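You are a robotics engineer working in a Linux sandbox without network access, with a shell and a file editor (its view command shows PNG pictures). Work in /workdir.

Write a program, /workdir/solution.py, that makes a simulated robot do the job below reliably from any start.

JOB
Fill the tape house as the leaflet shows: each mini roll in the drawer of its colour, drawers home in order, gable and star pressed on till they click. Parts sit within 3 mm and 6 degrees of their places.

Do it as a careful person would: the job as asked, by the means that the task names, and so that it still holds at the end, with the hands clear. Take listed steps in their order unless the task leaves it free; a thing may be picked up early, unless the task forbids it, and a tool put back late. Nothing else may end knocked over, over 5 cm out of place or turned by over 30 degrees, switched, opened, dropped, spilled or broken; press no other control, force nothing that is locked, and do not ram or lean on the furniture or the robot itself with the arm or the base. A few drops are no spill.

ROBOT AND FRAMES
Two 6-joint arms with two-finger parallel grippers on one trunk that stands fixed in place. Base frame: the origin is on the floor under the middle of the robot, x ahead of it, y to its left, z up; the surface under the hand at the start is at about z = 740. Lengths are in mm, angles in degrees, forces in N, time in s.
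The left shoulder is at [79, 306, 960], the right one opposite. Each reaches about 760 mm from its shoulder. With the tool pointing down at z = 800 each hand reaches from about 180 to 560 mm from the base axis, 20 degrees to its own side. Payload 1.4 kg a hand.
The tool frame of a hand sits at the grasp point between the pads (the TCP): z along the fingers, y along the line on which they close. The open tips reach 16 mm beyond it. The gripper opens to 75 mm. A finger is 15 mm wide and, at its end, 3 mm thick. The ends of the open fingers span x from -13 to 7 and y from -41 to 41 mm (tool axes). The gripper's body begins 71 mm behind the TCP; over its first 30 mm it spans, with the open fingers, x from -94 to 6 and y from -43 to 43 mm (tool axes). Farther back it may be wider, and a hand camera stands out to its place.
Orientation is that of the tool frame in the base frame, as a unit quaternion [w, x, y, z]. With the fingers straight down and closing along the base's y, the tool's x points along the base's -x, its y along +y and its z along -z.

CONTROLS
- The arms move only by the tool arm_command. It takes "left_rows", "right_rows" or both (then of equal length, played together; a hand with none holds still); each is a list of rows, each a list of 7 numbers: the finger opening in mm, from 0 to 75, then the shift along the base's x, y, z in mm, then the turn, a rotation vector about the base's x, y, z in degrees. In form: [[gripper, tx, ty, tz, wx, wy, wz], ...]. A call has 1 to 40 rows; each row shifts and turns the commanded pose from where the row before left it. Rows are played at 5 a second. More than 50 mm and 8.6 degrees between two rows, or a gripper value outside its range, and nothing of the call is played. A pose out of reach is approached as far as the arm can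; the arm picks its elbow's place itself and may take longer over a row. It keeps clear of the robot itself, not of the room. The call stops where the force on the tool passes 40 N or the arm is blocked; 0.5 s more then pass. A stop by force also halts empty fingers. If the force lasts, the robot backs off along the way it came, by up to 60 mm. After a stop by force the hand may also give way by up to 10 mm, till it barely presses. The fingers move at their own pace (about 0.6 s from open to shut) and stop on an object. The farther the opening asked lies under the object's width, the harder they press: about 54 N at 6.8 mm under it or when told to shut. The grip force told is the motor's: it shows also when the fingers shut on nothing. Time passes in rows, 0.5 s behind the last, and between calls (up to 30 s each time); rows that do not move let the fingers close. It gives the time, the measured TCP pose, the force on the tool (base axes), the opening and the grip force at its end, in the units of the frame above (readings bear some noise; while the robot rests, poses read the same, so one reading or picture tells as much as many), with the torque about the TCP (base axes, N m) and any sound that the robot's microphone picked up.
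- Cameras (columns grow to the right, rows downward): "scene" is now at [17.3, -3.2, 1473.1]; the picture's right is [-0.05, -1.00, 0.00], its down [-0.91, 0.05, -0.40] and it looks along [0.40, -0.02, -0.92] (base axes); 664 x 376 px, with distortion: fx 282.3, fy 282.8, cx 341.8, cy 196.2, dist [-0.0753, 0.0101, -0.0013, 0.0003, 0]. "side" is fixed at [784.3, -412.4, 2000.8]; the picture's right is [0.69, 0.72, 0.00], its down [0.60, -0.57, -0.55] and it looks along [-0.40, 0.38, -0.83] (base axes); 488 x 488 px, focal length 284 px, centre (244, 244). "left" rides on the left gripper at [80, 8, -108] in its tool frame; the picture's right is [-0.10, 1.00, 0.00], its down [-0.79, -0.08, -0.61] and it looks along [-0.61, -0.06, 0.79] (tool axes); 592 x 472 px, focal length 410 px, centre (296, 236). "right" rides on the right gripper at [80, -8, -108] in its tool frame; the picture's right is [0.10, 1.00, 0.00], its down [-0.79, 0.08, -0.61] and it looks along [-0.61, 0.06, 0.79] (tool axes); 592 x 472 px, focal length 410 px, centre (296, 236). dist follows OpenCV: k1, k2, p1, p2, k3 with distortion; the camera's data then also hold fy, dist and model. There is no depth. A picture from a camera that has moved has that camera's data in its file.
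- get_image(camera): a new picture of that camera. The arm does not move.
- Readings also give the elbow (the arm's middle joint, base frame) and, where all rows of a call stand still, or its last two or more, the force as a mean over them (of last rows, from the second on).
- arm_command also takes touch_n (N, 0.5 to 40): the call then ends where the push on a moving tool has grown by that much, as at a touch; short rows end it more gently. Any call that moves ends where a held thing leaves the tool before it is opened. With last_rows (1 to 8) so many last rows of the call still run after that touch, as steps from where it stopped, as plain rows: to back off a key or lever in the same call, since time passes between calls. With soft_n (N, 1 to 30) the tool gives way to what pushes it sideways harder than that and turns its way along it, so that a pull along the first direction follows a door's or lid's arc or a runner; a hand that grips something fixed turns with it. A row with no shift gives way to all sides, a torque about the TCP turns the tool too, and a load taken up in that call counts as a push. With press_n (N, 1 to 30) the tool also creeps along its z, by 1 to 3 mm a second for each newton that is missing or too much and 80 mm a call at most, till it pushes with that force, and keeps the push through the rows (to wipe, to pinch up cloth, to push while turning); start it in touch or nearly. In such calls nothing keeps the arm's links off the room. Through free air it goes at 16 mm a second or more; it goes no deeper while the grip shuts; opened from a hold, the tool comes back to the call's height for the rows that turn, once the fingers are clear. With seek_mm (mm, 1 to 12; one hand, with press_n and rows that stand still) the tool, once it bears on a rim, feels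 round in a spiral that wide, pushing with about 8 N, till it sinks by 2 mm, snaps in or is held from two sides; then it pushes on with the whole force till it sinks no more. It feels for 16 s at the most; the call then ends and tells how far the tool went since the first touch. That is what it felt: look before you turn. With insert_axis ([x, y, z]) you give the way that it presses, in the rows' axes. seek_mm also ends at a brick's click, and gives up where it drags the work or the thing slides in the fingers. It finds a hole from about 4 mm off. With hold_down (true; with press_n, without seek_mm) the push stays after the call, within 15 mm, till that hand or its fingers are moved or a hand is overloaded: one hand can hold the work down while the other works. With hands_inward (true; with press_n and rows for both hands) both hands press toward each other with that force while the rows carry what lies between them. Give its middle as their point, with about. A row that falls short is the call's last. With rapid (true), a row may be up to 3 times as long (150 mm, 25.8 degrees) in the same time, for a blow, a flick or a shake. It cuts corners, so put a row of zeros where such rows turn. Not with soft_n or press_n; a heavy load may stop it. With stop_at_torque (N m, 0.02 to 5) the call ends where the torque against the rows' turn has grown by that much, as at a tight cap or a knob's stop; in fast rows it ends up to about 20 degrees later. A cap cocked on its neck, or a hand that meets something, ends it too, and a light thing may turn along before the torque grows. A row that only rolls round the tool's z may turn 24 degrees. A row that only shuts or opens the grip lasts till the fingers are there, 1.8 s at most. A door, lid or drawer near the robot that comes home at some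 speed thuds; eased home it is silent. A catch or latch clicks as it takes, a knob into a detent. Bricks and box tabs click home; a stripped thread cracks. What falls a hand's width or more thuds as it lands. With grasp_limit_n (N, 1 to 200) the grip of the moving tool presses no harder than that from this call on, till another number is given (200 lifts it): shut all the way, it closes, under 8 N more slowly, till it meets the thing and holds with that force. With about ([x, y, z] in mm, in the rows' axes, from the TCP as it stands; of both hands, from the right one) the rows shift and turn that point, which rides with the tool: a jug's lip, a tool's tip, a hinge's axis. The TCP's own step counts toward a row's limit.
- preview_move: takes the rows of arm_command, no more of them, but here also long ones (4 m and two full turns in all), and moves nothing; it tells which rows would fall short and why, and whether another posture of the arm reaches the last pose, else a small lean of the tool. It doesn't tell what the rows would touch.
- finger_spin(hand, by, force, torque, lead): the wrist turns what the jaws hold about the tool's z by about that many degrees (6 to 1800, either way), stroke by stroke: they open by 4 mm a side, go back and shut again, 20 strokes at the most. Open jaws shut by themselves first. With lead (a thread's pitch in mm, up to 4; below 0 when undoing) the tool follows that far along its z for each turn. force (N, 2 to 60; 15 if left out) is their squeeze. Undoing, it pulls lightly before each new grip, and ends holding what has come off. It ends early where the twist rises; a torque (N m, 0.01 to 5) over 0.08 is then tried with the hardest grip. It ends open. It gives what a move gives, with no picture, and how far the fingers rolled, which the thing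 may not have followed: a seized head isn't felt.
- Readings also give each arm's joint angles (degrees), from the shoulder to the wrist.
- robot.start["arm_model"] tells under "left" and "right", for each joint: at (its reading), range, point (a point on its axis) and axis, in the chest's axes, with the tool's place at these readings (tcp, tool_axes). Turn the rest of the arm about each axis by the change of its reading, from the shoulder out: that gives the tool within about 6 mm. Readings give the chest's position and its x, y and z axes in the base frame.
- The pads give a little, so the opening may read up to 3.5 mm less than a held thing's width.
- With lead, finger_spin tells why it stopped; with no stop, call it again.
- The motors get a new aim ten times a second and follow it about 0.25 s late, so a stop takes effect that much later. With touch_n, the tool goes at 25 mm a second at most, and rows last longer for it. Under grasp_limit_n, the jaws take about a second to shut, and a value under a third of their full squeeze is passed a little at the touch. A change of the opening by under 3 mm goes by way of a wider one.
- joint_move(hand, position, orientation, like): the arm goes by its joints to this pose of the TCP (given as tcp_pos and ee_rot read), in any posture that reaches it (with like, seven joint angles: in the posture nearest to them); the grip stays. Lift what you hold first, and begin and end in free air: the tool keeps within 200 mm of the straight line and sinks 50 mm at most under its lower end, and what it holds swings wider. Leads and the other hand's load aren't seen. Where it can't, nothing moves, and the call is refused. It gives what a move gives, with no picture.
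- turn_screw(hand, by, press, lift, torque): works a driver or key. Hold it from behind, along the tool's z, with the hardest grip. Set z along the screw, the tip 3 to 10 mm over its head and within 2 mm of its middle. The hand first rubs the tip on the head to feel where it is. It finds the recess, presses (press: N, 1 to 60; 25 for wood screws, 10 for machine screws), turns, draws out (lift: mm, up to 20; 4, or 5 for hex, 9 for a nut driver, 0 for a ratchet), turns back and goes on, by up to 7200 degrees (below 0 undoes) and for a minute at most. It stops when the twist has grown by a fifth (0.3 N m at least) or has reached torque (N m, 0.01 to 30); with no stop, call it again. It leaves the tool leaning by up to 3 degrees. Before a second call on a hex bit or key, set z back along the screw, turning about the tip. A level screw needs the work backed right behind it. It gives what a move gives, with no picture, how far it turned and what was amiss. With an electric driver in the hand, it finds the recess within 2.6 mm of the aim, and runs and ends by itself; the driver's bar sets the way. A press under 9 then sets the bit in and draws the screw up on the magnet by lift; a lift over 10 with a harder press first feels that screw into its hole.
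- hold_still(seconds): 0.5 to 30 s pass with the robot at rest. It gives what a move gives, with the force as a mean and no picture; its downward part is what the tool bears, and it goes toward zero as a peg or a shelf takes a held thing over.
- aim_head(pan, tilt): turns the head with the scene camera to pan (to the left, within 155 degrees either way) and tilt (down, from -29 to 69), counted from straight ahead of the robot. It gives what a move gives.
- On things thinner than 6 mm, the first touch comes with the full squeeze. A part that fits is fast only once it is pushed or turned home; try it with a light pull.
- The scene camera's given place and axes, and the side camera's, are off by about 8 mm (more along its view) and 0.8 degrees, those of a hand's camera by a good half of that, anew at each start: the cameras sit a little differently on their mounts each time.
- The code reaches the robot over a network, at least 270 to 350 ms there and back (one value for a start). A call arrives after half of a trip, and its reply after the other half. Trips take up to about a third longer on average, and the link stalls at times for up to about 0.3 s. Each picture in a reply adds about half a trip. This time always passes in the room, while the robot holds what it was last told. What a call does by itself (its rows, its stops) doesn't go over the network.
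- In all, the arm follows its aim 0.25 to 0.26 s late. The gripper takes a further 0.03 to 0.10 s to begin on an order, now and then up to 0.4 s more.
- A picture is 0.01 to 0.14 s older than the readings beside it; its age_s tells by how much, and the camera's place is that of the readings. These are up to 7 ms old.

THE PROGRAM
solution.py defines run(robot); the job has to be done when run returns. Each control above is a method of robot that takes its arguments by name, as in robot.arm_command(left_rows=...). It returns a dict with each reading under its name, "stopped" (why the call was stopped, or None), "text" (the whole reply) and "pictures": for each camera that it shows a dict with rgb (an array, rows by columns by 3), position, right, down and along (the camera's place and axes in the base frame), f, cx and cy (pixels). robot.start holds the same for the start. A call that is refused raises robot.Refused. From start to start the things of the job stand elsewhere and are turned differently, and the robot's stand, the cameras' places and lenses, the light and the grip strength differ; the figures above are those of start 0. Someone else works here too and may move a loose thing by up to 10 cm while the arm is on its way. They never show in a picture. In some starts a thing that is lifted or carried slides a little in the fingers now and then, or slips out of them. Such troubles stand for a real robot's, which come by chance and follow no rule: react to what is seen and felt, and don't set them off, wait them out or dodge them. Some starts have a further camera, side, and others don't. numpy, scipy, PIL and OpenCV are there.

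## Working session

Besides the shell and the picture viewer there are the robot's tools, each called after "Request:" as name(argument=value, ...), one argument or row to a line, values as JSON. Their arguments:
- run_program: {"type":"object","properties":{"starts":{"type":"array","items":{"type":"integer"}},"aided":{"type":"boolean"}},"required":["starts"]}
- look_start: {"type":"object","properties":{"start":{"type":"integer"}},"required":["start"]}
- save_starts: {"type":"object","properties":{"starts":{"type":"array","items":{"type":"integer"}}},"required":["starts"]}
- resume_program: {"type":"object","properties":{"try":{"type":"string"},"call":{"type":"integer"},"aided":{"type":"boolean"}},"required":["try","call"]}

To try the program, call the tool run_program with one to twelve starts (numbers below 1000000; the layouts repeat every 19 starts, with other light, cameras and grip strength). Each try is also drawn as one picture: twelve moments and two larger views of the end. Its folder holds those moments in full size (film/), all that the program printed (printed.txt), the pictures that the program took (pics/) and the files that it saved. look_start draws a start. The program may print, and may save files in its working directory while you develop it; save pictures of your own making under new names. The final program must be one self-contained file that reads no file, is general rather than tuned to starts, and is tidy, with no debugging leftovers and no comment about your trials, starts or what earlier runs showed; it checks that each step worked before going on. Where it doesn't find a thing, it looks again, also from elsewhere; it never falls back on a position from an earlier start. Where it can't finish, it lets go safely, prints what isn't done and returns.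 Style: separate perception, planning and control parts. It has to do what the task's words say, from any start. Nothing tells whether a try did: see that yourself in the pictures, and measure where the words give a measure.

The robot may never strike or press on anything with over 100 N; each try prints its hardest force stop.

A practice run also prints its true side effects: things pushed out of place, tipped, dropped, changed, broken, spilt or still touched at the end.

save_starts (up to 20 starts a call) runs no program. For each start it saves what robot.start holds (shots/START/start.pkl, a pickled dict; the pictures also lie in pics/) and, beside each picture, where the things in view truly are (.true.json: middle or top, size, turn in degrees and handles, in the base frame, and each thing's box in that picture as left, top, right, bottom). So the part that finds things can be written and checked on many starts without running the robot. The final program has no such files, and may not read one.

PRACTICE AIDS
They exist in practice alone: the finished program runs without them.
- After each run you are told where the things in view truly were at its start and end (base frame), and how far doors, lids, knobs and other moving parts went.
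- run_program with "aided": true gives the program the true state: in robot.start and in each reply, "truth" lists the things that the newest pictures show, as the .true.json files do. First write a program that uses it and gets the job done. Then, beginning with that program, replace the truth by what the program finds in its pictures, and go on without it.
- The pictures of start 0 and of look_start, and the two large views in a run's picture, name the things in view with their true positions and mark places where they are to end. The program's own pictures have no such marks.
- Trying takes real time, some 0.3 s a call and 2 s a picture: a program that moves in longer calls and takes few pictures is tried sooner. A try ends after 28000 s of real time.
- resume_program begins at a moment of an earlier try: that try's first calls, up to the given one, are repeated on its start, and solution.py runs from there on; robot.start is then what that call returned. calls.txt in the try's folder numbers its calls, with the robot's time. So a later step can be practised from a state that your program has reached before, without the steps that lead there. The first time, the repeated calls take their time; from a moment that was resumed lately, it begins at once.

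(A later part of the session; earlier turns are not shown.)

```bash
cd /workdir/dev; cat src/70_control* src/20_shapes*; cat s1.py; cat e20.py
```

```text
# =============================================================================
# Control: moving a soft arm with friction in its joints
# =============================================================================

class Trouble(Exception):
    """A step did not go as planned."""


class NoWay(Trouble):
    """No clear way was found; nothing has moved."""


def required(plan, what):
    if plan is None:
        raise Trouble(f"there is no way to {what}")
    return plan


class Arm(ArmModel):
    """Moves one arm. Each joint is aimed ahead of its path by what its friction holds it back."""

    DRAG = np.array([0.26, 0.21, 0.42, 0.41, 0.34, 0.39]) + ArmModel.BACKLASH
    DRAG_BY_LOAD = np.array([0.0, 0.07, 0.0, 0.0, 0.0, 0.0])
    SAG = np.array([0.0, 0.0, 0.14, 0.06, 0.0, 0.0])
    SCATTER = np.array([0.09, 0.2, 0.3, 0.24, 0.14, 0.13])
    STIFFNESS = np.radians([80.0, 80.0, 80.0, 15.0, 10.0, 10.0])  # N m for each degree

    def __init__(self, robot, name, world):
        super().__init__(name, np.round(robot.start["chest position"]), world.estimate)
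        self.robot, self.world = robot, world
        self.clicked = False
        self.take(robot.start)
        self.aim = self.joints
        self.tool_from_camera = inverse(camera_of(robot.start["pictures"][name])) @ self.chain.tool(self.joints)
        self.aim_error = Estimate()
        self.aim_error.add(np.zeros(6), floating(0.7, 0.1))
        self.grip = MAX_OPENING
        self.load = self.grasp = None
        self.mishaps = []  # Tool poses at which something has failed.
        world.arms.append(self)

    def take(self, reply):
        joints = np.delete(reply[f"{self.name}_joint angles"], 2)
        self.read(self.chain.sharpen(joints, reply[f"{self.name}_tcp_pos"]), reply[f"{self.name}_gripper_width"])
        self.clicked |= "snap" in reply.get("heard", "")

    def play(self, aims, grip=None, **options):
        """Plays joint aims, one to a row, with one opening or one for each, and returns the reply."""
        grips = np.broadcast_to(self.grip if grip is None else grip, len(aims)).tolist()
        self.grip = grips[-1]
        targets = self.chain.tool(np.vstack([self.aim, aims]))
        rows = []
        for before, after, opening in zip(targets, targets[1:], grips):
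            step = np.r_[after[:3, 3] - before[:3, 3], turn_vector(after[:3, :3] @ before[:3, :3].T)]
            parts = math.ceil(max(np.linalg.norm(step[:3]) / 49.5, np.linalg.norm(step[3:]) / 8.5, 1))
            rows += [[float(opening), *(step / parts).tolist()]] * parts
        for first in range(0, len(rows), 40):
            try:
                reply = self.robot.arm_command(**{f"{self.name}_rows": rows[first:first + 40]}, **options)
            except self.robot.Refused as refusal:
                raise Trouble(f"a move of the {self.name} arm was refused: {refusal}") from refusal
            for arm in self.world.arms:
                arm.take(reply)
            if reply["stopped"] or "out of reach" in reply["text"]:
                self.aim = self.joints
                self.aim_error.loosen(np.arange(6), floating(5.0, 0.8))
                self.mishaps.append(self.frames(aims[-1])[-1])
                raise Trouble(f"the {self.name} arm stopped: {reply['stopped'] or 'out of reach'}")
        self.aim = aims[-1]
        return reply

    def paced(self, tools, speed):
        """The joint angles along a path of tool poses, one for each row, eased in and out."""
        joints = self.solve(tools)
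        if slack(joints + (0, 0, 6, 0, 0, 0)).min() < -6.0:
            raise NoWay("a pose is out of reach")
        joints = unstretched(joints)
        ways = np.linalg.norm(np.diff(tools[:, :3, 3], axis=0), axis=1)
        turns = np.linalg.norm(turn_vector(tools[1:, :3, :3] @ tools[:-1, :3, :3].swapaxes(1, 2)), axis=1)
        swings = np.abs(np.diff(joints, axis=0)).max(axis=1)
        slowing = (speed / (35.0 + 7.0 * (joints[1:, 2] - 21.0))).clip(1)  # A stretched arm sways.
        progress = np.r_[0.0, np.cumsum(slowing * np.maximum(ways, 5.5 * np.maximum(turns, swings)) + 1e-6)]
        ease = 2 + (speed > 100)
        rows = np.arange(math.ceil(5 * progress[-1] / speed) + ease - 1)
        steps = np.minimum(np.minimum(rows + 1, len(rows) - rows), ease)
        marks = np.cumsum(np.r_[steps, np.zeros(3 * (joints[-1, 2] < 40))]) / steps.sum() * progress[-1]
        return np.stack([np.interp(marks, progress, column) for column in joints.T], axis=1)

    @property
    def angles(self):
        """The joints' readings without their backlash."""
        return self.joints - self.BACKLASH * self.heading

    def led(self, path):
        """The aims that draw the joints along a path. A joint with no way to go keeps its aim."""
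        aims, last = [self.aim], self.angles
        for joints, load in zip(path, self.chain.loads(path)):
            moving = np.abs(joints - last) > 0.03
            lead = (self.DRAG + self.DRAG_BY_LOAD * np.abs(load)) * np.sign(joints - last) - self.SAG
            aims.append(np.where(moving, joints + lead, aims[-1]))
            last = np.where(moving, joints, last)
        return np.array(aims[1:])

    def nudge(self, goal, spot, lever):
        """A small correction by as few joints as will do, as each one that moves comes to rest a little off.

        What counts is the place of a spot in the tool's frame, and the turn at a lever's length.
        """
        centred = step_map(pose(-carry(self.pose, spot)))
        weights = np.repeat([1.0, np.radians(lever)], 3)
        rates = weights[:, None] * (centred @ self.chain.twists(self.frames(self.joints)))
        miss = weights * (centred @ step_map(self.pose) @ to_step(inverse(self.pose) @ goal))
        options = []
        for chosen in itertools.product((0, 1), repeat=6):
            step = np.linalg.lstsq(rates * chosen, miss, rcond=0.02)[0]
            scatter = (rates * chosen * self.SCATTER) ** 2
            options.append((((rates @ step - miss) ** 2).sum() + scatter.sum() + 0.02 * step @ step, step))
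        step = min(options[1:], key=lambda option: option[0])[1]
        self.move(unstretched(self.angles + np.outer((0.5, 1.0, 1.0), step)))

    def follow(self, tools, speed=200.0, grip=None, **options):
        return self.move(self.paced(tools, speed), grip, **options)

    def move(self, path, grip=None, touching=False, **options):
        before = self.aim
        reply = self.play(self.led(path), grip, **options)
        if touching:
            self.aim_error.loosen(np.arange(6), floating(1.5, 0.5))
        else:
            self.check_aim(path[-1], self.aim != before)
        return reply

    def check_aim(self, goal, moved):
        """Rows are relative, so the robot's aim is known only from where free moves come to rest."""
        frames = self.chain.frames(self.aim)
        rates = np.linalg.solve(self.chain.twists(frames), step_map(pose(frames[-1][:3, 3])))
        rates[:, 3:] = rates[:, 3:] @ frames[-1][:3, :3]
        self.aim_error.absorb(rates[moved], (self.angles - goal)[moved], np.diag((1.5 * self.SCATTER[moved]) ** 2))
        self.aim = self.aim + rates @ self.aim_error.mean
        self.aim_error.loosen(np.arange(6), floating(0.12, 0.04))
        self.aim_error.mean[:] = 0.0

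    def levers(self, spot):
        """The torque (N m) on each joint for a newton along each axis at a spot."""
        return np.degrees(step_map(pose(-spot)) @ self.chain.twists(self.frames(self.joints)))[:3] / 1000

    def press(self, tool, spot, force):
        """Bears down on a spot with the tool at a pose, and lets up. Each joint is aimed past it by what it gives."""
        levers = -self.levers(spot)[2]
        lead = force * levers / self.STIFFNESS + self.DRAG * np.tanh(levers / 0.03)
        self.aim_error.loosen(np.arange(6), floating(1.5, 0.5))
        return self.play(self.solve(tool) + np.outer((0.1, 0.25, 0.45, 0.65, 0.85, 1, 1, 1, 0.6, 0.2, 0.05), lead))

    def wipe(self, tool, spot, force):
        """Slides to a pose, bearing down lightly on a spot."""
        levers, way = self.levers(spot), self.solve(tool) - self.angles
        heading = (levers @ way)[:2] / np.linalg.norm((levers @ way)[:2])
        down, along = -force * levers[2] / self.STIFFNESS, 0.5 * force * heading @ levers[:2] / self.STIFFNESS
        self.aim_error.loosen(np.arange(6), floating(0.5, 0.2))
        return self.play(self.angles - self.SAG + down + np.outer(np.arange(8) / 7, way)
                         + np.outer((0, 0.5, 1, 1, 1, 1, 1, 1), along + self.DRAG * np.tanh(way / 0.08)))

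    def straight(self, *goals, speed=80.0, **options):
        corners = [self.pose, *goals]
        return self.follow(np.concatenate([between(a, b, 6) for a, b in zip(corners, goals)]), speed, **options)

    @property
    def other(self):
        return next(arm for arm in self.world.arms if arm is not self)

    def travel(self, goal, grip=None, speed=200.0, alone=True):
        """Moves clear of all things. Where there is little room, the fingers open only at the goal."""
        if alone:
            self.other.park()
        space, widest = Space(self.world, self, with_other_hand=True), max(grip or 0.0, self.opening)
        for opening, room in ((widest, 12.0), (self.opening, 12.0), (self.opening, 4.0)):
            tools = route(space, self.pose, goal, opening, room)
            if tools is not None:
                self.follow(tools, speed, grip if opening == widest else None)
                return opening == widest or self.set_grip(grip)
        self.mishaps.append(goal)
        raise NoWay(f"the {self.name} arm finds no clear way")

    def set_grip(self, grip, **options):
        return self.play([self.aim], grip, **options)

    def picture(self):
        """Takes a picture with the hand's camera, once the arm has come to rest."""
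        for _ in range(5):
            before = self.pose
            reply = self.robot.get_image(camera=self.name)
            data = reply["pictures"][self.name]
            self.clicked |= "snap" in reply.get("heard", "")
            self.read(self.chain.solve(camera_of(data) @ self.tool_from_camera), self.opening)
            if np.linalg.norm((self.pose - before)[:3, 3]) < 3.5:
                break
            self.take(self.robot.hold_still(seconds=1.5))
        return Picture(data)

    def look(self, *wanted):
        return self.world.observe(self, self.picture(), wanted)

    def park(self):
        rest = upright(*self.chain.shoulder[:2], 1010.0, 12.0 * self.chain.side) @ shift(190.0) @ FINGERS_DOWN
        if np.abs(self.solve(rest) - self.joints).max() > 8:
            self.travel(rest, alone=False)
# =============================================================================
# The kit and the hand. A part's x runs from its front to its back; z = 0 is its foot.
# =============================================================================

TABLE = 740.0
TABLE_AREA = np.array([(180.0, -800.0), (900.0, 800.0)])
RIM_WIDTH = 12.0
MAX_OPENING = 75.0

# The leaflet's order: the upper row from left to right, then the lower row.
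COLOURS = ("red", "white", "green", "yellow", "blue", "orange", "purple", "pink")
# Their full tints, as log(red / green) and log(green / blue).
TINTS = np.array([(0.95, 0.10), (0.06, 0.08), (-0.44, 0.58), (0.24, 1.03),
                  (-0.27, -0.49), (0.6, 0.74), (0.34, -0.54), (0.55, -0.12)])
CUBBY_PITCH = 53.65
CUBBIES = {colour: shift(24.3, CUBBY_PITCH * (1.5 - k % 4), 53.65 if k < 4 else 22.1)
           for k, colour in enumerate(COLOURS)}
ROLL_SEAT = shift(z=4.5)
GABLE_SEAT = shift(28.0, 0.0, 93.3)
STAR_SEAT = shift(z=70.0)
GABLE_IN_HOLDER = shift(z=16.0)
STAR_IN_BLOCK = shift(z=18.0)
CORE = 10.85  # The radius of a roll's hole.
PEG = 10.0  # The length of the gable's pegs and of the star's tab.


def roll_shape():
    rings = ((17.5, 15.0, 32), (17.5, 0.7, 32), (13.2, 15.0, 16), (CORE, 15.0, 24))
    return Shape([], rounded=[prism(circle(17.5, 16), 2, (0, 15))],
                 lines=[ring_stroke(radius, (0, 0), 2, level, count) for radius, level, count in rings],
                 paint=prism(circle(17.5, 16), 2, (2.5, 7.5, 12.5)))


def drawer_shape():
    outer, inner, height = (-24, 24), (-21, 21), (0, 26)
    walls = [box((-24, -21), outer, height), box((21, 24), outer, height), box(inner, (-24, -21), height),
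             box(inner, (21, 24), height), box(inner, inner, (0, 4.5))]
    knob = [prism(circle(5.4, 12, (0, 13)), 0, (-35.8, -29.3)), prism(circle(3.5, 6, (0, 13)), 0, (-29.3, -24))]
    across = (-15, -8, 8, 15)
    return Shape(walls, 4.3, knob, [ring_stroke(5.5, (0, 13), 0, x, 12) for x in (-35.8, -29.3)],
                 bulk=[box(outer, outer, height), box((-36, -24), (-5.5, 5.5), (7.5, 18.5))],
                 paint=np.vstack([box(across, (-24, -21, 21, 24), (17, 22)), box((-24, -21, 21, 24), across, (17, 22)),
                                  box(across, across, [4.5])]))


def house_shape():
    sides = [-109.3, *(CUBBY_PITCH * k + edge for k in (-1.5, -0.5, 0.5, 1.5) for edge in (-24.8, 24.8)), 109.3]
    base, top = box((-1, 84.3), (-114.5, 114.5), (0, 22.1)), box((0, 56), (-114.7, 114.7), (81.3, 93.3))
    walls = [box((0, 48.4), sides[k:k + 2], (22.1, 81.3)) for k in range(0, 10, 2)]
    back, shelf = box((48.4, 52.4), (-109.3, 109.3), (22.1, 81.3)), box((0, 48.4), sides[1::7], (49.6, 53.65))
    holes = [ring_stroke(4.1, (28, y), 2, 93.3, 12) for y in (-60, 60)]
    band = outline_strokes(oblong((-108.9, 108.9), (2.8, 18.4)), 0, -1.0, 6.3)
    return Shape([base, top, back, shelf, *walls], 6.3, lines=holes + band,
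                 bulk=[base, top, box((0, 52.4), (-109.3, 109.3), (22, 82))])


def gable_shape():
    board = prism([(-112.5, 0), (112.5, 0), (112.5, 6), (11, 70), (-11, 70), (-112.5, 6)], 0, (-8, 8))
    marks = outline_strokes(oblong((-2.65, 2.65), (-5.25, 5.25)), 2, 70.0, 2.1)
    for face in (-8.0, 8.0):
        marks += [*outline_strokes([(-99, 3.7), (99, 3.7), (0, 66.7)], 0, face, 6.3),
                  ring_stroke(16.0, (0, 29.6), 0, face, 20)]
    pegs = [prism(circle(3.5, 6, (0, y)), 2, (-PEG, 0)) for y in (-60, 60)]
    return Shape([board], 6.3, lines=marks, bulk=[board, *pegs])


def star_shape():
    angles = np.radians(36 * np.arange(10))
    outline = np.c_[np.sin(angles), np.cos(angles)] * np.tile([[24.0], [11.4]], (5, 1)) + (0, 33)
    rays = [prism([outline[k - 1], outline[k], outline[k + 1], (0, 33)], 0, (-6, 6)) for k in range(0, 10, 2)]
    stem, tab = box((-6, 6), (-6.5, 6.5), (0, 33)), box((-2.3, 2.3), (-4.9, 4.9), (-PEG, 0))
    return Shape([*rays, stem], 2.7, bulk=[*rays, stem, tab])


def leaflet_shape():
    sheet = [(0, -210, 0), (0, 210, 0), (148.5, 210, 257), (148.5, -210, 257)]
    return Shape([np.array([*sheet, (150, -210, 0), (150, 210, 0)], float)],
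                 lines=[stroke(sheet[k - 1], sheet[k], 7.0) for k in (0, 1, 2)])


def finger_shape(side):
    """One finger, with its pad in the plane y = 0. Its bulk runs straight from its tip to the gripper's far corner."""
    profile = ((16, -4.5, 1.5), (3, -17, 3.85), (-11, -27, 6.35), (-50, -55, 22.5), (-62, -64, 23))
    sections = [box((back, 7), (0, side * thickness), [z]) for z, back, thickness in profile]
    solid = [box((1.03 * z - 21, 7), (0, side * thickness), [z]) for z, _, thickness in profile[1:]]
    pad = box((-8, 7), (0, side * 3.2), [16])
    outer = [(7, side * thickness, z) for z, _, thickness in profile]
    lines = [stroke(outer[0], outer[2], 1.5), stroke(outer[2], outer[3], 2.0),
             stroke((7, 0.4 * side, 16), (7, 1.1 * side, 16), 0.15)]
    return Shape([np.vstack(sections[:3]), np.vstack(sections[2:])], lines=lines,
                 bulk=[np.vstack([pad, *solid[:2]]), np.vstack(solid[1:])])


def joined(*parts):
    """Shapes, each with its shift, as one shape."""
    return Shape([carry(place, corners) for shape, place in parts for corners in shape.solids.corners],
                 lines=[(carry(place, shape.points), shape.directions) for shape, place in parts])


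ROLL, DRAWER, HOUSE, GABLE, STAR = roll_shape(), drawer_shape(), house_shape(), gable_shape(), star_shape()
HOLDER = Shape([box((-30, 30), (-125, 125), (0, 16))], 6.3)
BLOCK = Shape([box((-25, 25), (-30, 30), (0, 18))], 3.1)
FULL_HOLDER = joined((HOLDER, np.eye(4)), (GABLE, GABLE_IN_HOLDER))
FULL_BLOCK = joined((BLOCK, np.eye(4)), (STAR, STAR_IN_BLOCK))
STANDS = {FULL_HOLDER: (HOLDER, GABLE, GABLE_IN_HOLDER), FULL_BLOCK: (BLOCK, STAR, STAR_IN_BLOCK)}
LEAFLET = leaflet_shape()
SMALL = (ROLL, DRAWER)
NOUNS = {ROLL: "roll", DRAWER: "drawer", HOUSE: "house", GABLE: "gable", STAR: "star", HOLDER: "gable's rest",
         BLOCK: "star's block", LEAFLET: "leaflet"}
FINGERS = {side: finger_shape(side) for side in (1, -1)}
PALM = Shape([box((-70, 8), (-58, 58), (-100, -58))], 20.0)
WRIST = Shape([prism(circle(44, 8, (-44, 0)), 2, (-207, -80)), box((-15, 100), (-22, 22), (-137, -92))], 50.0)


def hand_parts(tool, opening):
    """The shapes of a gripper, each with its pose."""
    return [(PALM, tool), *((FINGERS[side], tool @ shift(y=side * opening / 2)) for side in FINGERS)]
# s1.py run n : replays, pickles the world state (things, arms) to /tmp/state.pkl
from replay import *
def setup(G):
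    sv=G['survey']
    def survey(W):
        G['WW']=W;return sv(W)
    G['survey']=survey
G=replay(sys.argv[1],int(sys.argv[2]),setup=setup,quiet=True);W=G['WW']
T=[(G['NOUNS'][t.shape],t.name,t.pose,W.things.index(t.bearer) if t.bearer in W.things else None,t.first_pose) for t in W.things]
pickle.dump((T,[a.faults for a in W.arms],W.rims,[a.joints for a in W.arms]),open(sys.argv[3],'wb'))
for n,nm,P,b,h in T:
    if b is None: print(n,nm,P[:2,3].round(),round(G['yaw_of'](P)),end='; ')
print(W.rims,[a.faults.round(1) for a in W.arms])
def main(robot):
    trace(*TRACED)
    Job(robot).run()
TRIES=4
```

```bash
cd /workdir/dev; cat s2.py; sed -n 1,200p mock.py; cat lay.py | head -40
```

```text
from m2 import logs
import sys
L=logs(sys.argv[1]);seen={}
for n,(name,kw,d) in enumerate(L):
    for t in d.get('truth',[]) or []:
        if sys.argv[2] in t['name']:
            k=(t['name'],tuple(t['centre']),t['yaw'])
            if seen.get(t['name'])!=k: print(n,k);seen[t['name']]=k
# planning-level mock: python3 mock.py exp.py layouts... [-v] [-j seed]
import sys,glob,pickle,os,time,traceback,types
os.environ['OPENBLAS_NUM_THREADS']='1'
import numpy as np
def source(L):
    for p in('014','010','009','008'):
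        f='/workdir/runs/%s_start%d/world.pkl'%(p,L)
        if os.path.exists(f): return f
SRC=''.join(open(f).read()+'\n\n' for f in sorted(glob.glob('/workdir/dev/src/*.py')))+open('/workdir/dev/rec.py').read()
def build(L,exp,verbose=False,seed=0):
    G={'__name__':'m'};src=SRC+open('/workdir/dev/'+exp).read();open('/tmp/mock_src%d.py'%os.getpid(),'w').write(src)
    exec(compile(src,'/tmp/mock_src%d.py'%os.getpid(),'exec'),G);g=types.SimpleNamespace(**G)
    T,F,rims=pickle.load(open(source(L),'rb'));LOG=G['LOG']=[]
    def note(*a):
        if str(a[0]).startswith('   '): return
        LOG.append(' '.join(map(str,a)))
        if verbose: print('%.0f'%time.process_time(),LOG[-1])
    G['note']=note;G['print']=note;G['dump']=lambda*a:0
    A=g.Arm;rng=np.random.default_rng(seed)
    def init(s,robot,name,world):
        g.ArmModel.__init__(s,name,np.array([0,0,960.]),world.estimate);s.world=world;s.load=s.grasp=None;s.mishaps=[];s.grip=0;s.pending=0;s.robot=robot;s.force=np.zeros(3)
        if not seed: world.estimate.mean[s.slot]=F[len(world.arms)]
        s.read(s.chain.solve(g.upright(*s.chain.shoulder[:2],1010.,0)@g.shift(200.)@g.FINGERS_DOWN),0);s.aim=s.joints;world.arms.append(s)
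    def follow(s,tools,speed=200,grip=None,**o):
        q=s.solve(tools)
        if g.slack(q).min()<0: raise g.Trouble('MOCK limit %s'%q[g.slack(q).argmin()])
        s.read(q[-1],s.opening if grip is None else grip);s.aim=s.joints;s.clicked=True;return {'text':'','heard':'snap','stopped':None}
    def set_grip(s,grip,**o): s.opening=grip or s.pending;s.pending=s.pending*bool(grip)
    def look(s,*w):
        for t in s.world.things: t.sighting=types.SimpleNamespace(support=1,share=1);t.missed=0
    A.__init__,A.follow,A.set_grip,A.look=init,follow,set_grip,look
    A.check_aim=lambda *a:0;A.move=lambda s,q,*a,**k:s.read(q[-1],s.opening)
    A.play=lambda s,*a,**k:{'heard':'snap','stopped':None}
    g.Entry.lodge=lambda s:s.feel(g.NOSED_IN);g.Arm.press=lambda *a:{"text":"click"}
    cl=G['clasp']
    def clasp(arm,thing,grasp,*a): arm.pending=grasp.width;cl(arm,thing,grasp,*a)
    G['clasp']=clasp
    SH={'drawer':g.DRAWER,'roll':g.ROLL,'house':g.HOUSE,'gable':g.GABLE,'star':g.STAR,'holder':g.HOLDER,'block':g.BLOCK,'leaflet':g.LEAFLET,"gable's rest":g.HOLDER,"star's block":g.BLOCK}
    def survey(W):
        G['WW']=W;W.rims=rims;kit={};TT=list(T)
        if L==17: TT=[t for t in TT if t[1][0,3]<770 or t[0]!="drawer"];TT.append(('drawer',g.upright(801,296,740,61)@g.shift(6),2,'purple',0))
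        common=g.shift(*rng.normal(size=2)*5*bool(seed))
        for n,P,seen,c,_ in TT:
            t=W.create(SH[n]);t.seen=seen;t.put_on_table(common@P@g.upright(*rng.normal(size=2)*2*bool(seed),0,rng.normal()*2*bool(seed)),g.sliding(1,1));t.name=n
            if t.shape in g.SMALL: t.name=None;t.tints=[] if isinstance(c,str) or c is None else [c];t.name=c if isinstance(c,str) else t.colour;kit[t.shape,t.name]=t
            else: kit[t.shape]=t
        for sh in g.SMALL:   # old dumps: repair colours
            ts=[t for t in W.of(sh) if kit.get((sh,t.name)) is not t or t.name is None];cs=[c for c in g.COLOURS if (sh,c) not in kit]
            for t,c in zip(ts,cs): t.name=c;kit[sh,c]=t
        for st,p,seat in g.STANDS.values(): kit[p].put(kit[st],seat,g.floating(.1,.1))
        if g.LEAFLET not in kit: note('no leaflet')
        return kit
    G['survey']=survey
    return G
def one(a):
    L,exp,v,seed=a;t=time.process_time();G=build(L,exp,v,seed);err=''
    try: G['main'](types.SimpleNamespace(Refused=KeyError))
    except G['Trouble'] as e: err='TROUBLE '+str(e)
    except Exception: err=traceback.format_exc()[-700:]
    import top,cv2;cv2.imwrite('/tmp/top%d.png'%L,top.top(G,G['WW'],title='L%d %s'%(L,err[:70])))
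    log=G['LOG'];cnt=lambda w:sum(l.startswith(w) for l in log)
    return 'L%d/%d cpu%.0f carry%d slide%d stow%d !!%d %s %s'%(L,seed,time.process_time()-t,cnt('carry_out'),100*sum(l.startswith('slide') and ' w0 ' in l and ('drawer' in l[:22] or 'roll' in l[:22]) for l in log)+cnt('slide'),cnt('run'),cnt('!!'),err,[l for l in log if l.startswith(('Stopped','!!','GIVE'))][-3:] if not err else '')
if __name__=='__main__':
    a=sys.argv[2:];v='-v' in a;seed=int(a[a.index('-j')+1]) if '-j' in a else 0
    Ls=[int(x) for x in (a[:a.index('-j')] if '-j' in a else a) if x.isdigit()] or range(19)
    if v: [print(one((L,sys.argv[1],v,seed))) for L in Ls]
    else:
        from multiprocessing import Pool
        for r in Pool(2).imap(one,[(L,sys.argv[1],v,seed) for L in Ls]): print(r,flush=True)
import json,glob,numpy as np,cv2,pickle
COL=['red','white','green','yellow','blue','orange','purple','pink']
BGR=[(0,0,220),(200,200,200),(0,160,0),(0,220,220),(220,80,0),(0,130,255),(160,0,130),(200,150,255)]
ims=[]
for s in range(19):
    fs=glob.glob(f'shots/{s}/pics/*.true.json');L=max((json.load(open(f))['things'] for f in fs),key=len)
    allt={(t['name'],tuple(t['centre'])):t for f in fs for t in json.load(open(f))['things']}
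    im=np.full((330,690,3),255,np.uint8)
    px=lambda p:(int(345-p[1]*.5),int(330-(p[0]-200)*.5))
    for sg in(1,-1):
        for r,c in((490,(200,255,200)),(636,(255,220,200))): cv2.circle(im,px((60,300*sg)),int(r*.5),c,1)
    nd=nr=0
    for t in allt.values():
        a=np.radians(t['yaw']);R=np.array([[np.cos(a),-np.sin(a)],[np.sin(a),np.cos(a)]]);c=np.array(t['centre'][:2]);w,d=np.array(t['size'][:2])/2
        col=(0,0,0)
        if 'drawer' in t['name']: col=BGR[nd%8];nd+=1
        if 'roll' in t['name']: col=BGR[nr%8];nr+=1;cv2.circle(im,px(c),9,col,2);continue
        P=np.array([px(c+R@v) for v in([-w,-d],[w,-d],[w,d],[-w,d])]);cv2.polylines(im,[P],True,col,2)
        cv2.line(im,px(c+R@[0,-d]),px(c+R@[0,-d-(40 if 'house' in t['name'] else 10)]),col,2)
    cv2.putText(im,str(s),(5,25),0,1,(0,0,0),2);cv2.rectangle(im,(0,0),(689,329),(0,0,0),1);ims.append(im)
ims+= [ims[0]*0]*2
cv2.imwrite('v/a.png',np.vstack([np.hstack(ims[j:j+3]) for j in range(0,21,3)]))
```

```bash
cd /workdir/dev; cat > t2.py <<'E'
# load a dumped state into the mock:  from t2 import load; G,g,W,kit=load('/tmp/s65.pkl')
import mock,pickle,types,numpy as np
def load(f,L=8):
    G=mock.build(L,'e20.py',True);g=types.SimpleNamespace(**G)
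    job=g.Job(types.SimpleNamespace(Refused=KeyError));W=job.world
    T,F,rims,J=pickle.load(open(f,'rb'));W.rims=rims
    for a,fl,j in zip(W.arms,F,J): W.estimate.mean[a.slot]=fl;a.read(j,0);a.aim=a.joints
    SH={v:k for k,v in g.NOUNS.items()};ts=[];kit={}
    for n,nm,P,b,h in T:
        t=W.create(SH[n]);t.name=nm;t.seen=3;t.put_on_table(P,g.sliding(1,1));t.first_pose=h;ts.append(t)
        kit[(t.shape,nm) if t.shape in g.SMALL else t.shape]=t
    for t,(n,nm,P,b,h) in zip(ts,T):
        if b is not None: t.put(ts[b],g.inverse(T[b][2])@P,g.floating(.1,.1))
    job.kit=kit
    return G,g,W,job
if __name__=='__main__':
    import top,cv2,sys
    G,g,W,job=load(sys.argv[1]);cv2.imwrite('/workdir/v/a.png',top.top(G,W,title=''))
    for t in W.things:
        if not t.bearer: print(t,t.pose[:2,3].round(),round(g.yaw_of(t.pose)))
E
python3 t2.py /tmp/s65.pkl; python3 - <<'E'
import json,glob
for f in glob.glob('/workdir/dev/shots/8/pics/*.true.json')+glob.glob('/workdir/shots/8/pics/*.true.json'):
    for t in json.load(open(f))['things']:
        if 'leaflet' in t['name'] or 'roll' in t['name'] and t['centre'][0]>700: print(f[-25:],t)
E
```

```text
orange roll [399. 224.] 0
yellow drawer [308. 377.] 87
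purple drawer [400. 419.] -128
green roll [637.  79.] -1
yellow roll [ 425. -226.] 0
house [448.  14.] -3
gable's rest [644. 253.] 0
leaflet [709. -34.] -5
pink roll [ 382. -356.] 0
pink drawer [ 359. -262.] -63
green drawer [ 485. -572.] 153
white roll [ 731. -279.] 0
orange drawer [ 611. -203.] -33
purple roll [ 625. -579.] 0
star's block [ 533. -315.] 25
blue drawer [ 636. -399.] 15
blue roll [ 524. -500.] 0
white drawer [542. 320.] 73
8/pics/000_side.true.json {'name': 'mini roll', 'centre': [765.0, -299.0, 747.0], 'size': [35.0, 35.0, 15.0], 'yaw': -177.0, 'tilt': 0, 'foot_top_z': [740.0, 755.0]}
8/pics/000_side.true.json {'name': 'mini roll', 'centre': [757.0, -481.0, 747.0], 'size': [35.0, 35.0, 15.0], 'yaw': -120.0, 'tilt': 0, 'foot_top_z': [740.0, 755.0]}
/pics/000_scene.true.json {'name': 'mini roll', 'centre': [765.0, -299.0, 747.0], 'size': [35.0, 35.0, 15.0], 'yaw': -177.0, 'tilt': 0, 'foot_top_z': [740.0, 755.0]}
/pics/000_scene.true.json {'name': 'mini roll', 'centre': [757.0, -481.0, 747.0], 'size': [35.0, 35.0, 15.0], 'yaw': -120.0, 'tilt': 0, 'foot_top_z': [740.0, 755.0], 'box': [152, 194, 159, 201]}
/pics/000_right.true.json {'name': 'mini roll', 'centre': [765.0, -299.0, 747.0], 'size': [35.0, 35.0, 15.0], 'yaw': -177.0, 'tilt': 0, 'foot_top_z': [740.0, 755.0], 'box': [378, 420, 398, 440]}
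/pics/000_right.true.json {'name': 'mini roll', 'centre': [757.0, -481.0, 747.0], 'size': [35.0, 35.0, 15.0], 'yaw': -120.0, 'tilt': 0, 'foot_top_z': [740.0, 755.0], 'box': [267, 408, 289, 428]}
8/pics/000_left.true.json {'name': 'mini roll', 'centre': [765.0, -299.0, 747.0], 'size': [35.0, 35.0, 15.0], 'yaw': -177.0, 'tilt': 0, 'foot_top_z': [740.0, 755.0]}
8/pics/000_left.true.json {'name': 'mini roll', 'centre': [757.0, -481.0, 747.0], 'size': [35.0, 35.0, 15.0], 'yaw': -120.0, 'tilt': 0, 'foot_top_z': [740.0, 755.0]}
```

View /workdir/v/a.png

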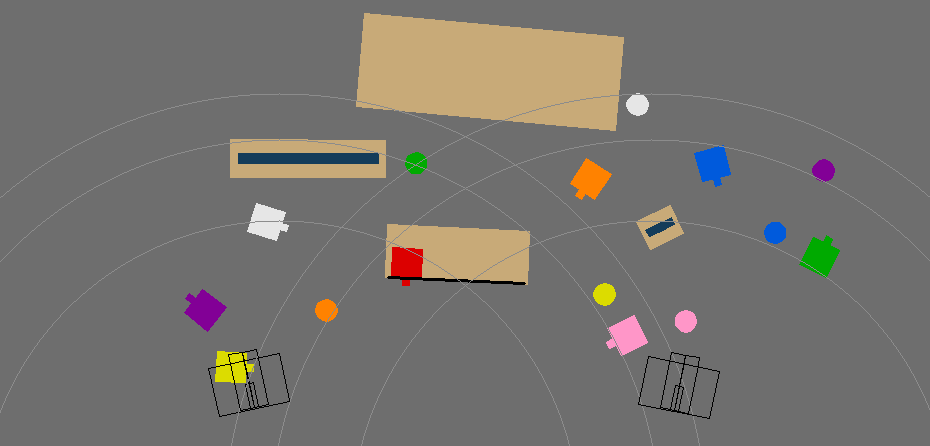

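```bash
cd /workdir/dev; cat > t3.py <<'E'
from t2 import *
import sys
G,g,W,job=load('/tmp/s65.pkl')
r=job.kit[g.ROLL,'white']
for P in ((731,-279),(741,-278),(765,-299),(750,-290),(720,-275)):
    r.put_on_table(g.upright(*P,740,0),g.sliding(1,1))
    ch=list(g.core_hooks(r,g.outward(W,r)))
    print(P,'remote',g.remoteness(W,r.pose[None]),'graspable',g.graspable(W,r),len(ch))
    tk=g.takeable(W,W.arms[1],r.pose,[c[0] for c in ch],[r])
    print('  takeable',len(tk),[(round(c),g.turn_vector((g.inverse(g.outward(W,r))@r.pose@k.seat@g.FINGERS_DOWN)[:3,:3]).round()) for c,k in tk[:6]])
    sc=g.remoteness(W,ch[0][1]);k=np.argsort(sc)[:6];print('  goals',[(tuple(ch[0][1][j][:2,3].round()),round(sc[j])) for j in k])
    m=g.plan_fetching(W,r);print('  move',m and (m.cost,m.goal[:2,3].round(),m.blockers,g.turn_vector((g.inverse(g.outward(W,r))@r.pose@m.grasp.seat@g.FINGERS_DOWN)[:3,:3]).round()))
E
python3 t3.py; grep -n "white" ../runs/023_start65/notes.txt | head -60
```

```text
(731, -279) remote [671.3] graspable False 210
  takeable 69 [(47, array([ -0., -53.,  -0.])), (55, array([  0., -50.,  -0.])), (57, array([ -0., -53.,  -0.])), (63, array([  0., -50.,  -0.])), (63, array([  9., -52.,  19.])), (65, array([ 23., -45., -90.]))]
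  goals [((np.float64(682.0), np.float64(-230.0)), 625), ((np.float64(670.0), np.float64(-244.0)), 651), ((np.float64(696.0), np.float64(-218.0)), 661), ((np.float64(663.0), np.float64(-261.0)), 662), ((np.float64(707.0), np.float64(-273.0)), 668), ((np.float64(709.0), np.float64(-266.0)), 670)]
  move None
(741, -278) remote [685.] graspable False 210
  takeable 43 [(62, array([ -0., -53.,  -0.])), (69, array([ -0., -53.,  -0.])), (71, array([ 23., -45., -90.])), (72, array([ 26., -50., -88.])), (73, array([ 23., -45., -90.])), (77, array([  0., -56.,  -0.]))]
  goals [((np.float64(692.0), np.float64(-229.0)), 636), ((np.float64(680.0), np.float64(-243.0)), 658), ((np.float64(716.0), np.float64(-278.0)), 664), ((np.float64(673.0), np.float64(-260.0)), 668), ((np.float64(717.0), np.float64(-284.0)), 668), ((np.float64(728.0), np.float64(-300.0)), 669)]
  move (np.float64(686.4140012824942), array([ 716., -278.]), (), array([ -0., -53.,  -0.]))
(765, -299) remote [705.] graspable False 210
  takeable 14 [(86, array([ 29., -55., -87.])), (86, array([-29., -55.,  87.])), (91, array([ 27., -52., -87.])), (92, array([-27., -52.,  87.])), (97, array([ 26., -50., -88.])), (100, array([ 36., -48., -69.]))]
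  goals [((np.float64(722.0), np.float64(-287.0)), 666), ((np.float64(704.0), np.float64(-264.0)), 669), ((np.float64(726.0), np.float64(-276.0)), 670), ((np.float64(733.0), np.float64(-331.0)), 674), ((np.float64(720.0), np.float64(-299.0)), 675), ((np.float64(740.0), np.float64(-299.0)), 680)]
  move (np.float64(696.1829985912166), array([ 722., -287.]), (), array([ 27., -52., -87.]))
(750, -290) remote [690.1] graspable False 210
  takeable 29 [(72, array([ 26., -50., -88.])), (72, array([-26., -50.,  88.])), (78, array([ 26., -50., -88.])), (78, array([-26., -50.,  88.])), (80, array([ 35., -45., -69.])), (82, array([ 27., -52., -87.]))]
  goals [((np.float64(725.0), np.float64(-290.0)), 665), ((np.float64(726.0), np.float64(-284.0)), 666), ((np.float64(726.0), np.float64(-296.0)), 668), ((np.float64(711.0), np.float64(-268.0)), 670), ((np.float64(728.0), np.float64(-302.0)), 670), ((np.float64(728.0), np.float64(-278.0)), 671)]
  move (np.float64(689.0608117695474), array([ 725., -290.]), (), array([ 26., -50., -88.]))
(720, -275) remote [665.9] graspable False 210
  takeable 71 [(42, array([  0., -50.,  -0.])), (47, array([  0., -53.,  -0.])), (48, array([  8., -46., -57.])), (52, array([ -8., -46.,  57.])), (55, array([  0., -50.,  -0.])), (55, array([  8., -46., -57.]))]
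  goals [((np.float64(671.0), np.float64(-226.0)), 615), ((np.float64(659.0), np.float64(-240.0)), 630), ((np.float64(685.0), np.float64(-214.0)), 631), ((np.float64(652.0), np.float64(-257.0)), 647), ((np.float64(650.0), np.float64(-275.0)), 661), ((np.float64(688.0), np.float64(-243.0)), 665)]
  move None
9:[35 64] bring_near white drawer
16:[35 64] bring_near white roll
17:[35 64] slide white roll Move(right c702 w0 tilt50 tw0@4 -> [ 725. -275.] yaw-0 [])
18:[39 76] !! the white roll does not show where it should
19:[39 76]    see white roll None m7
20:[39 76] find white roll
21:[41 81] bring_near white roll
22:[41 81] slide white roll Move(right c697 w0 tilt50 tw0@4 -> [ 724. -274.] yaw-0 [])
23:[44 86] !! the white roll does not show where it should
24:[44 86]    see white roll None m7
25:[44 86] find white roll
26:[46 91] bring_near white roll
27:[46 91] slide white roll Move(right c696 w0 tilt50 tw0@4 -> [ 723. -276.] yaw-0 [])
28:[49 96] !! the white roll does not show where it should
29:[49 96]    see white roll None m7
30:[49 96] find white roll
31:[51 101] bring_near white roll
32:[51 101] slide white roll Move(right c696 w0 tilt50 tw0@4 -> [ 723. -277.] yaw-0 [])
33:[54 106]    see white roll 0.40/0.52 m0
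35:[57 109] !! the white roll does not show where it should
36:[57 109]    see white roll None m7
37:[57 109] find white roll
38:[59 114] bring_near white roll
39:[59 114] slide white roll Move(right c696 w0 tilt50 tw0@4 -> [ 723. -277.] yaw-0 [])
40:[61 119]    see white roll 0.41/0.57 m0
42:[64 121] !! the white roll does not show where it should
43:[64 121]    see white roll None m7
44:[64 121] find white roll
177:[199 380] stow white
178:[199 380] slide white roll Move(right c690 w0 tilt50 tw0@4 -> [ 716. -277.] yaw-0 [])
179:[201 388]    see white roll 0.44/0.55 m0
181:[204 390] !! the white roll does not show where it should
182:[204 390]    see white roll None m7
183:[204 390] find white roll
184:[206 395] stow white
185:[206 395] slide white roll Move(right c690 w0 tilt50 tw0@4 -> [ 716. -279.] yaw-0 [])
186:[208 402]    see white roll 0.42/0.57 m0
188:[211 404] !! the white roll does not show where it should
189:[211 404]    see white roll None m7
190:[211 404] find white roll
191:[213 410] stow white
192:[213 410] slide white roll Move(right c689 w0 tilt50 tw0@4 -> [ 716. -277.] yaw-0 [])
193:[215 416]    see white roll 0.44/0.53 m0
195:[217 418]    see white roll 0.43/0.60 m0
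198:[221 426] find white roll
199:[223 431] !! there is no way to get at the white roll
200:[223 431] stow white
201:[223 431] !! there is no way to get at the white roll
202:[223 431] stow white
203:[223 431] !! there is no way to get at the white roll
```

```bash
cd /workdir/dev; ./e <<'E'
sub('60','''        return np.any([np.zeros(len(tools)), *((room_among([part], sight) < 8) & (room_among([part], tips) > 2)
                                               for part in self.obstacles if part[0] in (HOUSE, GABLE))], axis=0)''',
'''        hidden = [(room_among([part], sight) < SCREENS[part[0]]) & (room_among([part], tips) > 2)
                  for part in self.obstacles if part[0] in SCREENS]
        return np.any([np.zeros(len(tools)), *hidden], axis=0)''')
sub('60','''FAR = 40.0
''','''FAR = 40.0
SCREENS = {HOUSE: 8.0, GABLE: 8.0, LEAFLET: 14.0}  # Tall things, and the room that a line of sight needs from them.
''')
sub('64','''def remoteness(world, places):
    """How hard a small part is to get at: its distance from the nearer shoulder, and more behind a large thing."""''',
'''def remoteness(world, places, shyness=2.0):
    """How hard a small part is to get at: its distance from the nearer shoulder, and more behind a large thing."""''')
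sub('64','+ 2.0 * hidden','+ shyness * hidden')
sub('66','''    return plan_slide(world, thing, choices, lambda places: remoteness(world, places), 10.0, ignore)''',
'''    return (plan_slide(world, thing, choices, lambda places: remoteness(world, places), 10.0, ignore)
            or plan_slide(world, thing, choices, lambda places: remoteness(world, places, 0.0), 20.0, ignore))''')
sub('75','''    settle(arm, lambda: tool(grasp.lift), [thing], 5.0 if grasp.width > 10 else 1.5)
    thing.root.first_pose''','''    try:
        settle(arm, lambda: tool(grasp.lift), [thing], 5.0 if grasp.width > 10 else 1.5)
    except Trouble:
        arm.mishaps.append(tool())
        raise
    thing.root.first_pose''')
E
cat >> t3.py <<'E'
r.put_on_table(g.upright(765,-299,740,0),g.sliding(1,1));G['trace'](*G['TRACED']);job.fetch(r);print(r.pose[:2,3])
r.put_on_table(g.upright(731,-279,740,0),g.sliding(1,1));job.fetch(r);print(r.pose[:2,3])
E
python3 t3.py; grep -n "mishaps" src/*
```

```text
(731, -279) remote [671.3] graspable False 210
  takeable 61 [(47, array([ -0., -53.,  -0.])), (55, array([  0., -50.,  -0.])), (57, array([ -0., -53.,  -0.])), (63, array([  0., -50.,  -0.])), (63, array([  9., -52.,  19.])), (65, array([-23., -45.,  90.]))]
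  goals [((np.float64(682.0), np.float64(-230.0)), 625), ((np.float64(670.0), np.float64(-244.0)), 651), ((np.float64(696.0), np.float64(-218.0)), 661), ((np.float64(663.0), np.float64(-261.0)), 662), ((np.float64(707.0), np.float64(-273.0)), 668), ((np.float64(709.0), np.float64(-266.0)), 670)]
  move (np.float64(623.588998823657), array([ 661., -279.]), (), array([  9., -51., -56.]))
(741, -278) remote [685.] graspable False 210
  takeable 30 [(62, array([ -0., -53.,  -0.])), (69, array([ -0., -53.,  -0.])), (77, array([  0., -56.,  -0.])), (77, array([ -0., -53.,  -0.])), (80, array([-26., -50.,  88.])), (81, array([ -0., -50.,  -0.]))]
  goals [((np.float64(692.0), np.float64(-229.0)), 636), ((np.float64(680.0), np.float64(-243.0)), 658), ((np.float64(716.0), np.float64(-278.0)), 664), ((np.float64(673.0), np.float64(-260.0)), 668), ((np.float64(717.0), np.float64(-284.0)), 668), ((np.float64(728.0), np.float64(-300.0)), 669)]
  move (np.float64(686.4140012824942), array([ 716., -278.]), (), array([ -0., -53.,  -0.]))
(765, -299) remote [705.] graspable False 210
  takeable 6 [(86, array([-29., -55.,  87.])), (92, array([-27., -52.,  87.])), (100, array([-26., -50.,  88.])), (103, array([-26., -50.,  88.])), (122, array([-31., -59.,  85.])), (149, array([  0., -56.,   0.]))]
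  goals [((np.float64(722.0), np.float64(-287.0)), 666), ((np.float64(704.0), np.float64(-264.0)), 669), ((np.float64(726.0), np.float64(-276.0)), 670), ((np.float64(733.0), np.float64(-331.0)), 674), ((np.float64(720.0), np.float64(-299.0)), 675), ((np.float64(740.0), np.float64(-299.0)), 680)]
  move (np.float64(696.4320005487258), array([ 722., -287.]), (), array([-27., -52.,  87.]))
(750, -290) remote [690.1] graspable False 210
  takeable 18 [(72, array([-26., -50.,  88.])), (78, array([-26., -50.,  88.])), (82, array([-27., -52.,  87.])), (85, array([  0., -53.,  -0.])), (88, array([  0., -53.,  -0.])), (89, array([  0., -56.,  -0.]))]
  goals [((np.float64(725.0), np.float64(-290.0)), 665), ((np.float64(726.0), np.float64(-284.0)), 666), ((np.float64(726.0), np.float64(-296.0)), 668), ((np.float64(711.0), np.float64(-268.0)), 670), ((np.float64(728.0), np.float64(-302.0)), 670), ((np.float64(728.0), np.float64(-278.0)), 671)]
  move (np.float64(689.0608117695474), array([ 725., -290.]), (), array([-26., -50.,  88.]))
(720, -275) remote [665.9] graspable False 210
  takeable 61 [(42, array([  0., -50.,  -0.])), (47, array([  0., -53.,  -0.])), (52, array([ -8., -46.,  57.])), (55, array([  0., -50.,  -0.])), (55, array([  8., -46., -57.])), (57, array([ -8., -46.,  57.]))]
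  goals [((np.float64(671.0), np.float64(-226.0)), 615), ((np.float64(659.0), np.float64(-240.0)), 630), ((np.float64(685.0), np.float64(-214.0)), 631), ((np.float64(652.0), np.float64(-257.0)), 647), ((np.float64(650.0), np.float64(-275.0)), 661), ((np.float64(688.0), np.float64(-243.0)), 665)]
  move (np.float64(607.9119577286151), array([ 650., -275.]), (), array([ -8., -46.,  57.]))
6 slide white roll Move(right c696 w0 tilt53 tw0@-4 -> [ 722. -287.] yaw0 [])
6 find white roll
[ 721.5 -287.4]
8 slide white roll Move(right c624 w0 tilt50 tw0@0 -> [ 661. -279.] yaw0 [])
8 find white roll
[ 661. -279.]
src/64_moves.py:130:    for mishap in space.arm.mishaps:
src/70_control.py:39:        self.mishaps = []  # Tool poses at which something has failed.
src/70_control.py:67:                self.mishaps.append(self.frames(aims[-1])[-1])
src/70_control.py:181:        self.mishaps.append(goal)
src/75_skills.py:53:        arm.mishaps.append(tool())
src/75_skills.py:75:        arm.mishaps.append(arm.pose)
```

```bash
cd /workdir/dev; ./e <<'E'
sub('64','np.arange(30, 150, 15)[:, None]','np.arange(0, 150, 15)[:, None]')
E
(python3 mock.py e20.py > /tmp/mock.txt 2>&1 &); for s in 59 60 63 66 70 71 72 73 74; do echo == $s; grep -n -B1 '!!' ../runs/023_start$s/notes.txt | grep -v '^--' | cut -c1-150 | head -40; done
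```

```text
== 59
596-[582 1057]    see house 0.48/0.40 m0 orange drawer 0.49/0.94 m0 [-0.9 -0.3  2.3 -0.1 -0.3 -0. ]
597:[582 1057] !! the orange drawer catches on the house
615-[602 1090]    nudge [-4.6  0.  -0.4] -> [-0.1  0.2 -0. ] J [1, 2, 3, 4, 5, 6]
616:[604 1090] !! the orange drawer does not show where it should
== 60
== 63
656-[629 1106]    see pink drawer 0.65/0.61 m0 pink roll 0.56/0.93 m0 [ 0.1  0.1  1.4  0.2  0.1 -0. ]
657:[629 1106] !! the pink roll does not come over its drawer
== 66
659-[635 1178]    see house 0.65/0.39 m0 orange drawer 0.63/0.96 m0 [-0.8 -0.  -3.3  0.5  0.1 -0.5]
660:[635 1178] !! the orange drawer catches on the house
== 70
== 71
466-[480 884]    see blue drawer 0.69/0.61 m0 blue roll 0.62/0.92 m0 [ 0.2  0.3  2.8  0.7 -0.2  0. ]
467:[480 884] !! the blue roll does not come over its drawer
== 72
== 73
35-[62 127]    see house 0.72/0.62 m0
36:[62 127] !! the house has moved
84-[111 221] slide house Move(left c26 w56 tilt15 tw0@1 -> [422.  35.] yaw2 [])
85:[115 231] !! the house does not show where it should
176-[224 443]    str err [ 0.   0.8 -0.3 -0.  -0.1 -0.1] w47.1 
177:[226 443] !! the red drawer does not show where it should
237-[281 541]    str err [-1.2 -0.4 -1.  -0.1  0.3  0.1] w49.7 
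238:[283 541] !! the white roll does not show where it should
240-[283 541] find white roll
241:[313 604] !! the white roll cannot be found
773-[818 1508] clasp left gable's rest Grasp(w16 tilt35)
774:[820 1514] !! the left arm stopped: stopped in row 7 (left hand): the held thing left the tool; the commanded pose is now the measured one
791-[841 1558]    see gable 0.68/0.64 m0 [-0.3 -0.1  0.8  1.2  3.6 -1.7]
792:[841 1558] !! a pose is out of reach
== 74
50-[68 124]    see orange drawer 0.37/1.00 m0
51:[68 124] !! the orange drawer has moved
56-[72 128]    see orange drawer 0.35/1.00 m0
57:[72 128] !! the orange drawer has moved
62-[75 134]    str err [ 1.9  0.5  3.8 -0.1 -0.5 -0. ] w68.0 
63:[77 134] !! the orange drawer does not show where it should
69-[81 146] pick left orange drawer Grasp(w48 tilt40)
70:[85 155] !! the orange drawer does not show where it should
77-[91 166]    str err [ 1.1  1.1  2.5  0.3 -0.5  0.3] w68.0 
78:[93 166] !! the orange drawer does not show where it should
557-[556 998]    see orange drawer 0.56/0.89 m0
558:[556 998] !! the orange drawer has moved
681-[672 1201]    str err [-1.4  1.1 -2.1 -0.1  0.  -0.1] w54.7 
682:[674 1201] !! the purple roll does not show where it should
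687-[676 1204] pick right purple roll Grasp(w35 tilt40)
688:[679 1208] !! the purple roll does not show where it should
```

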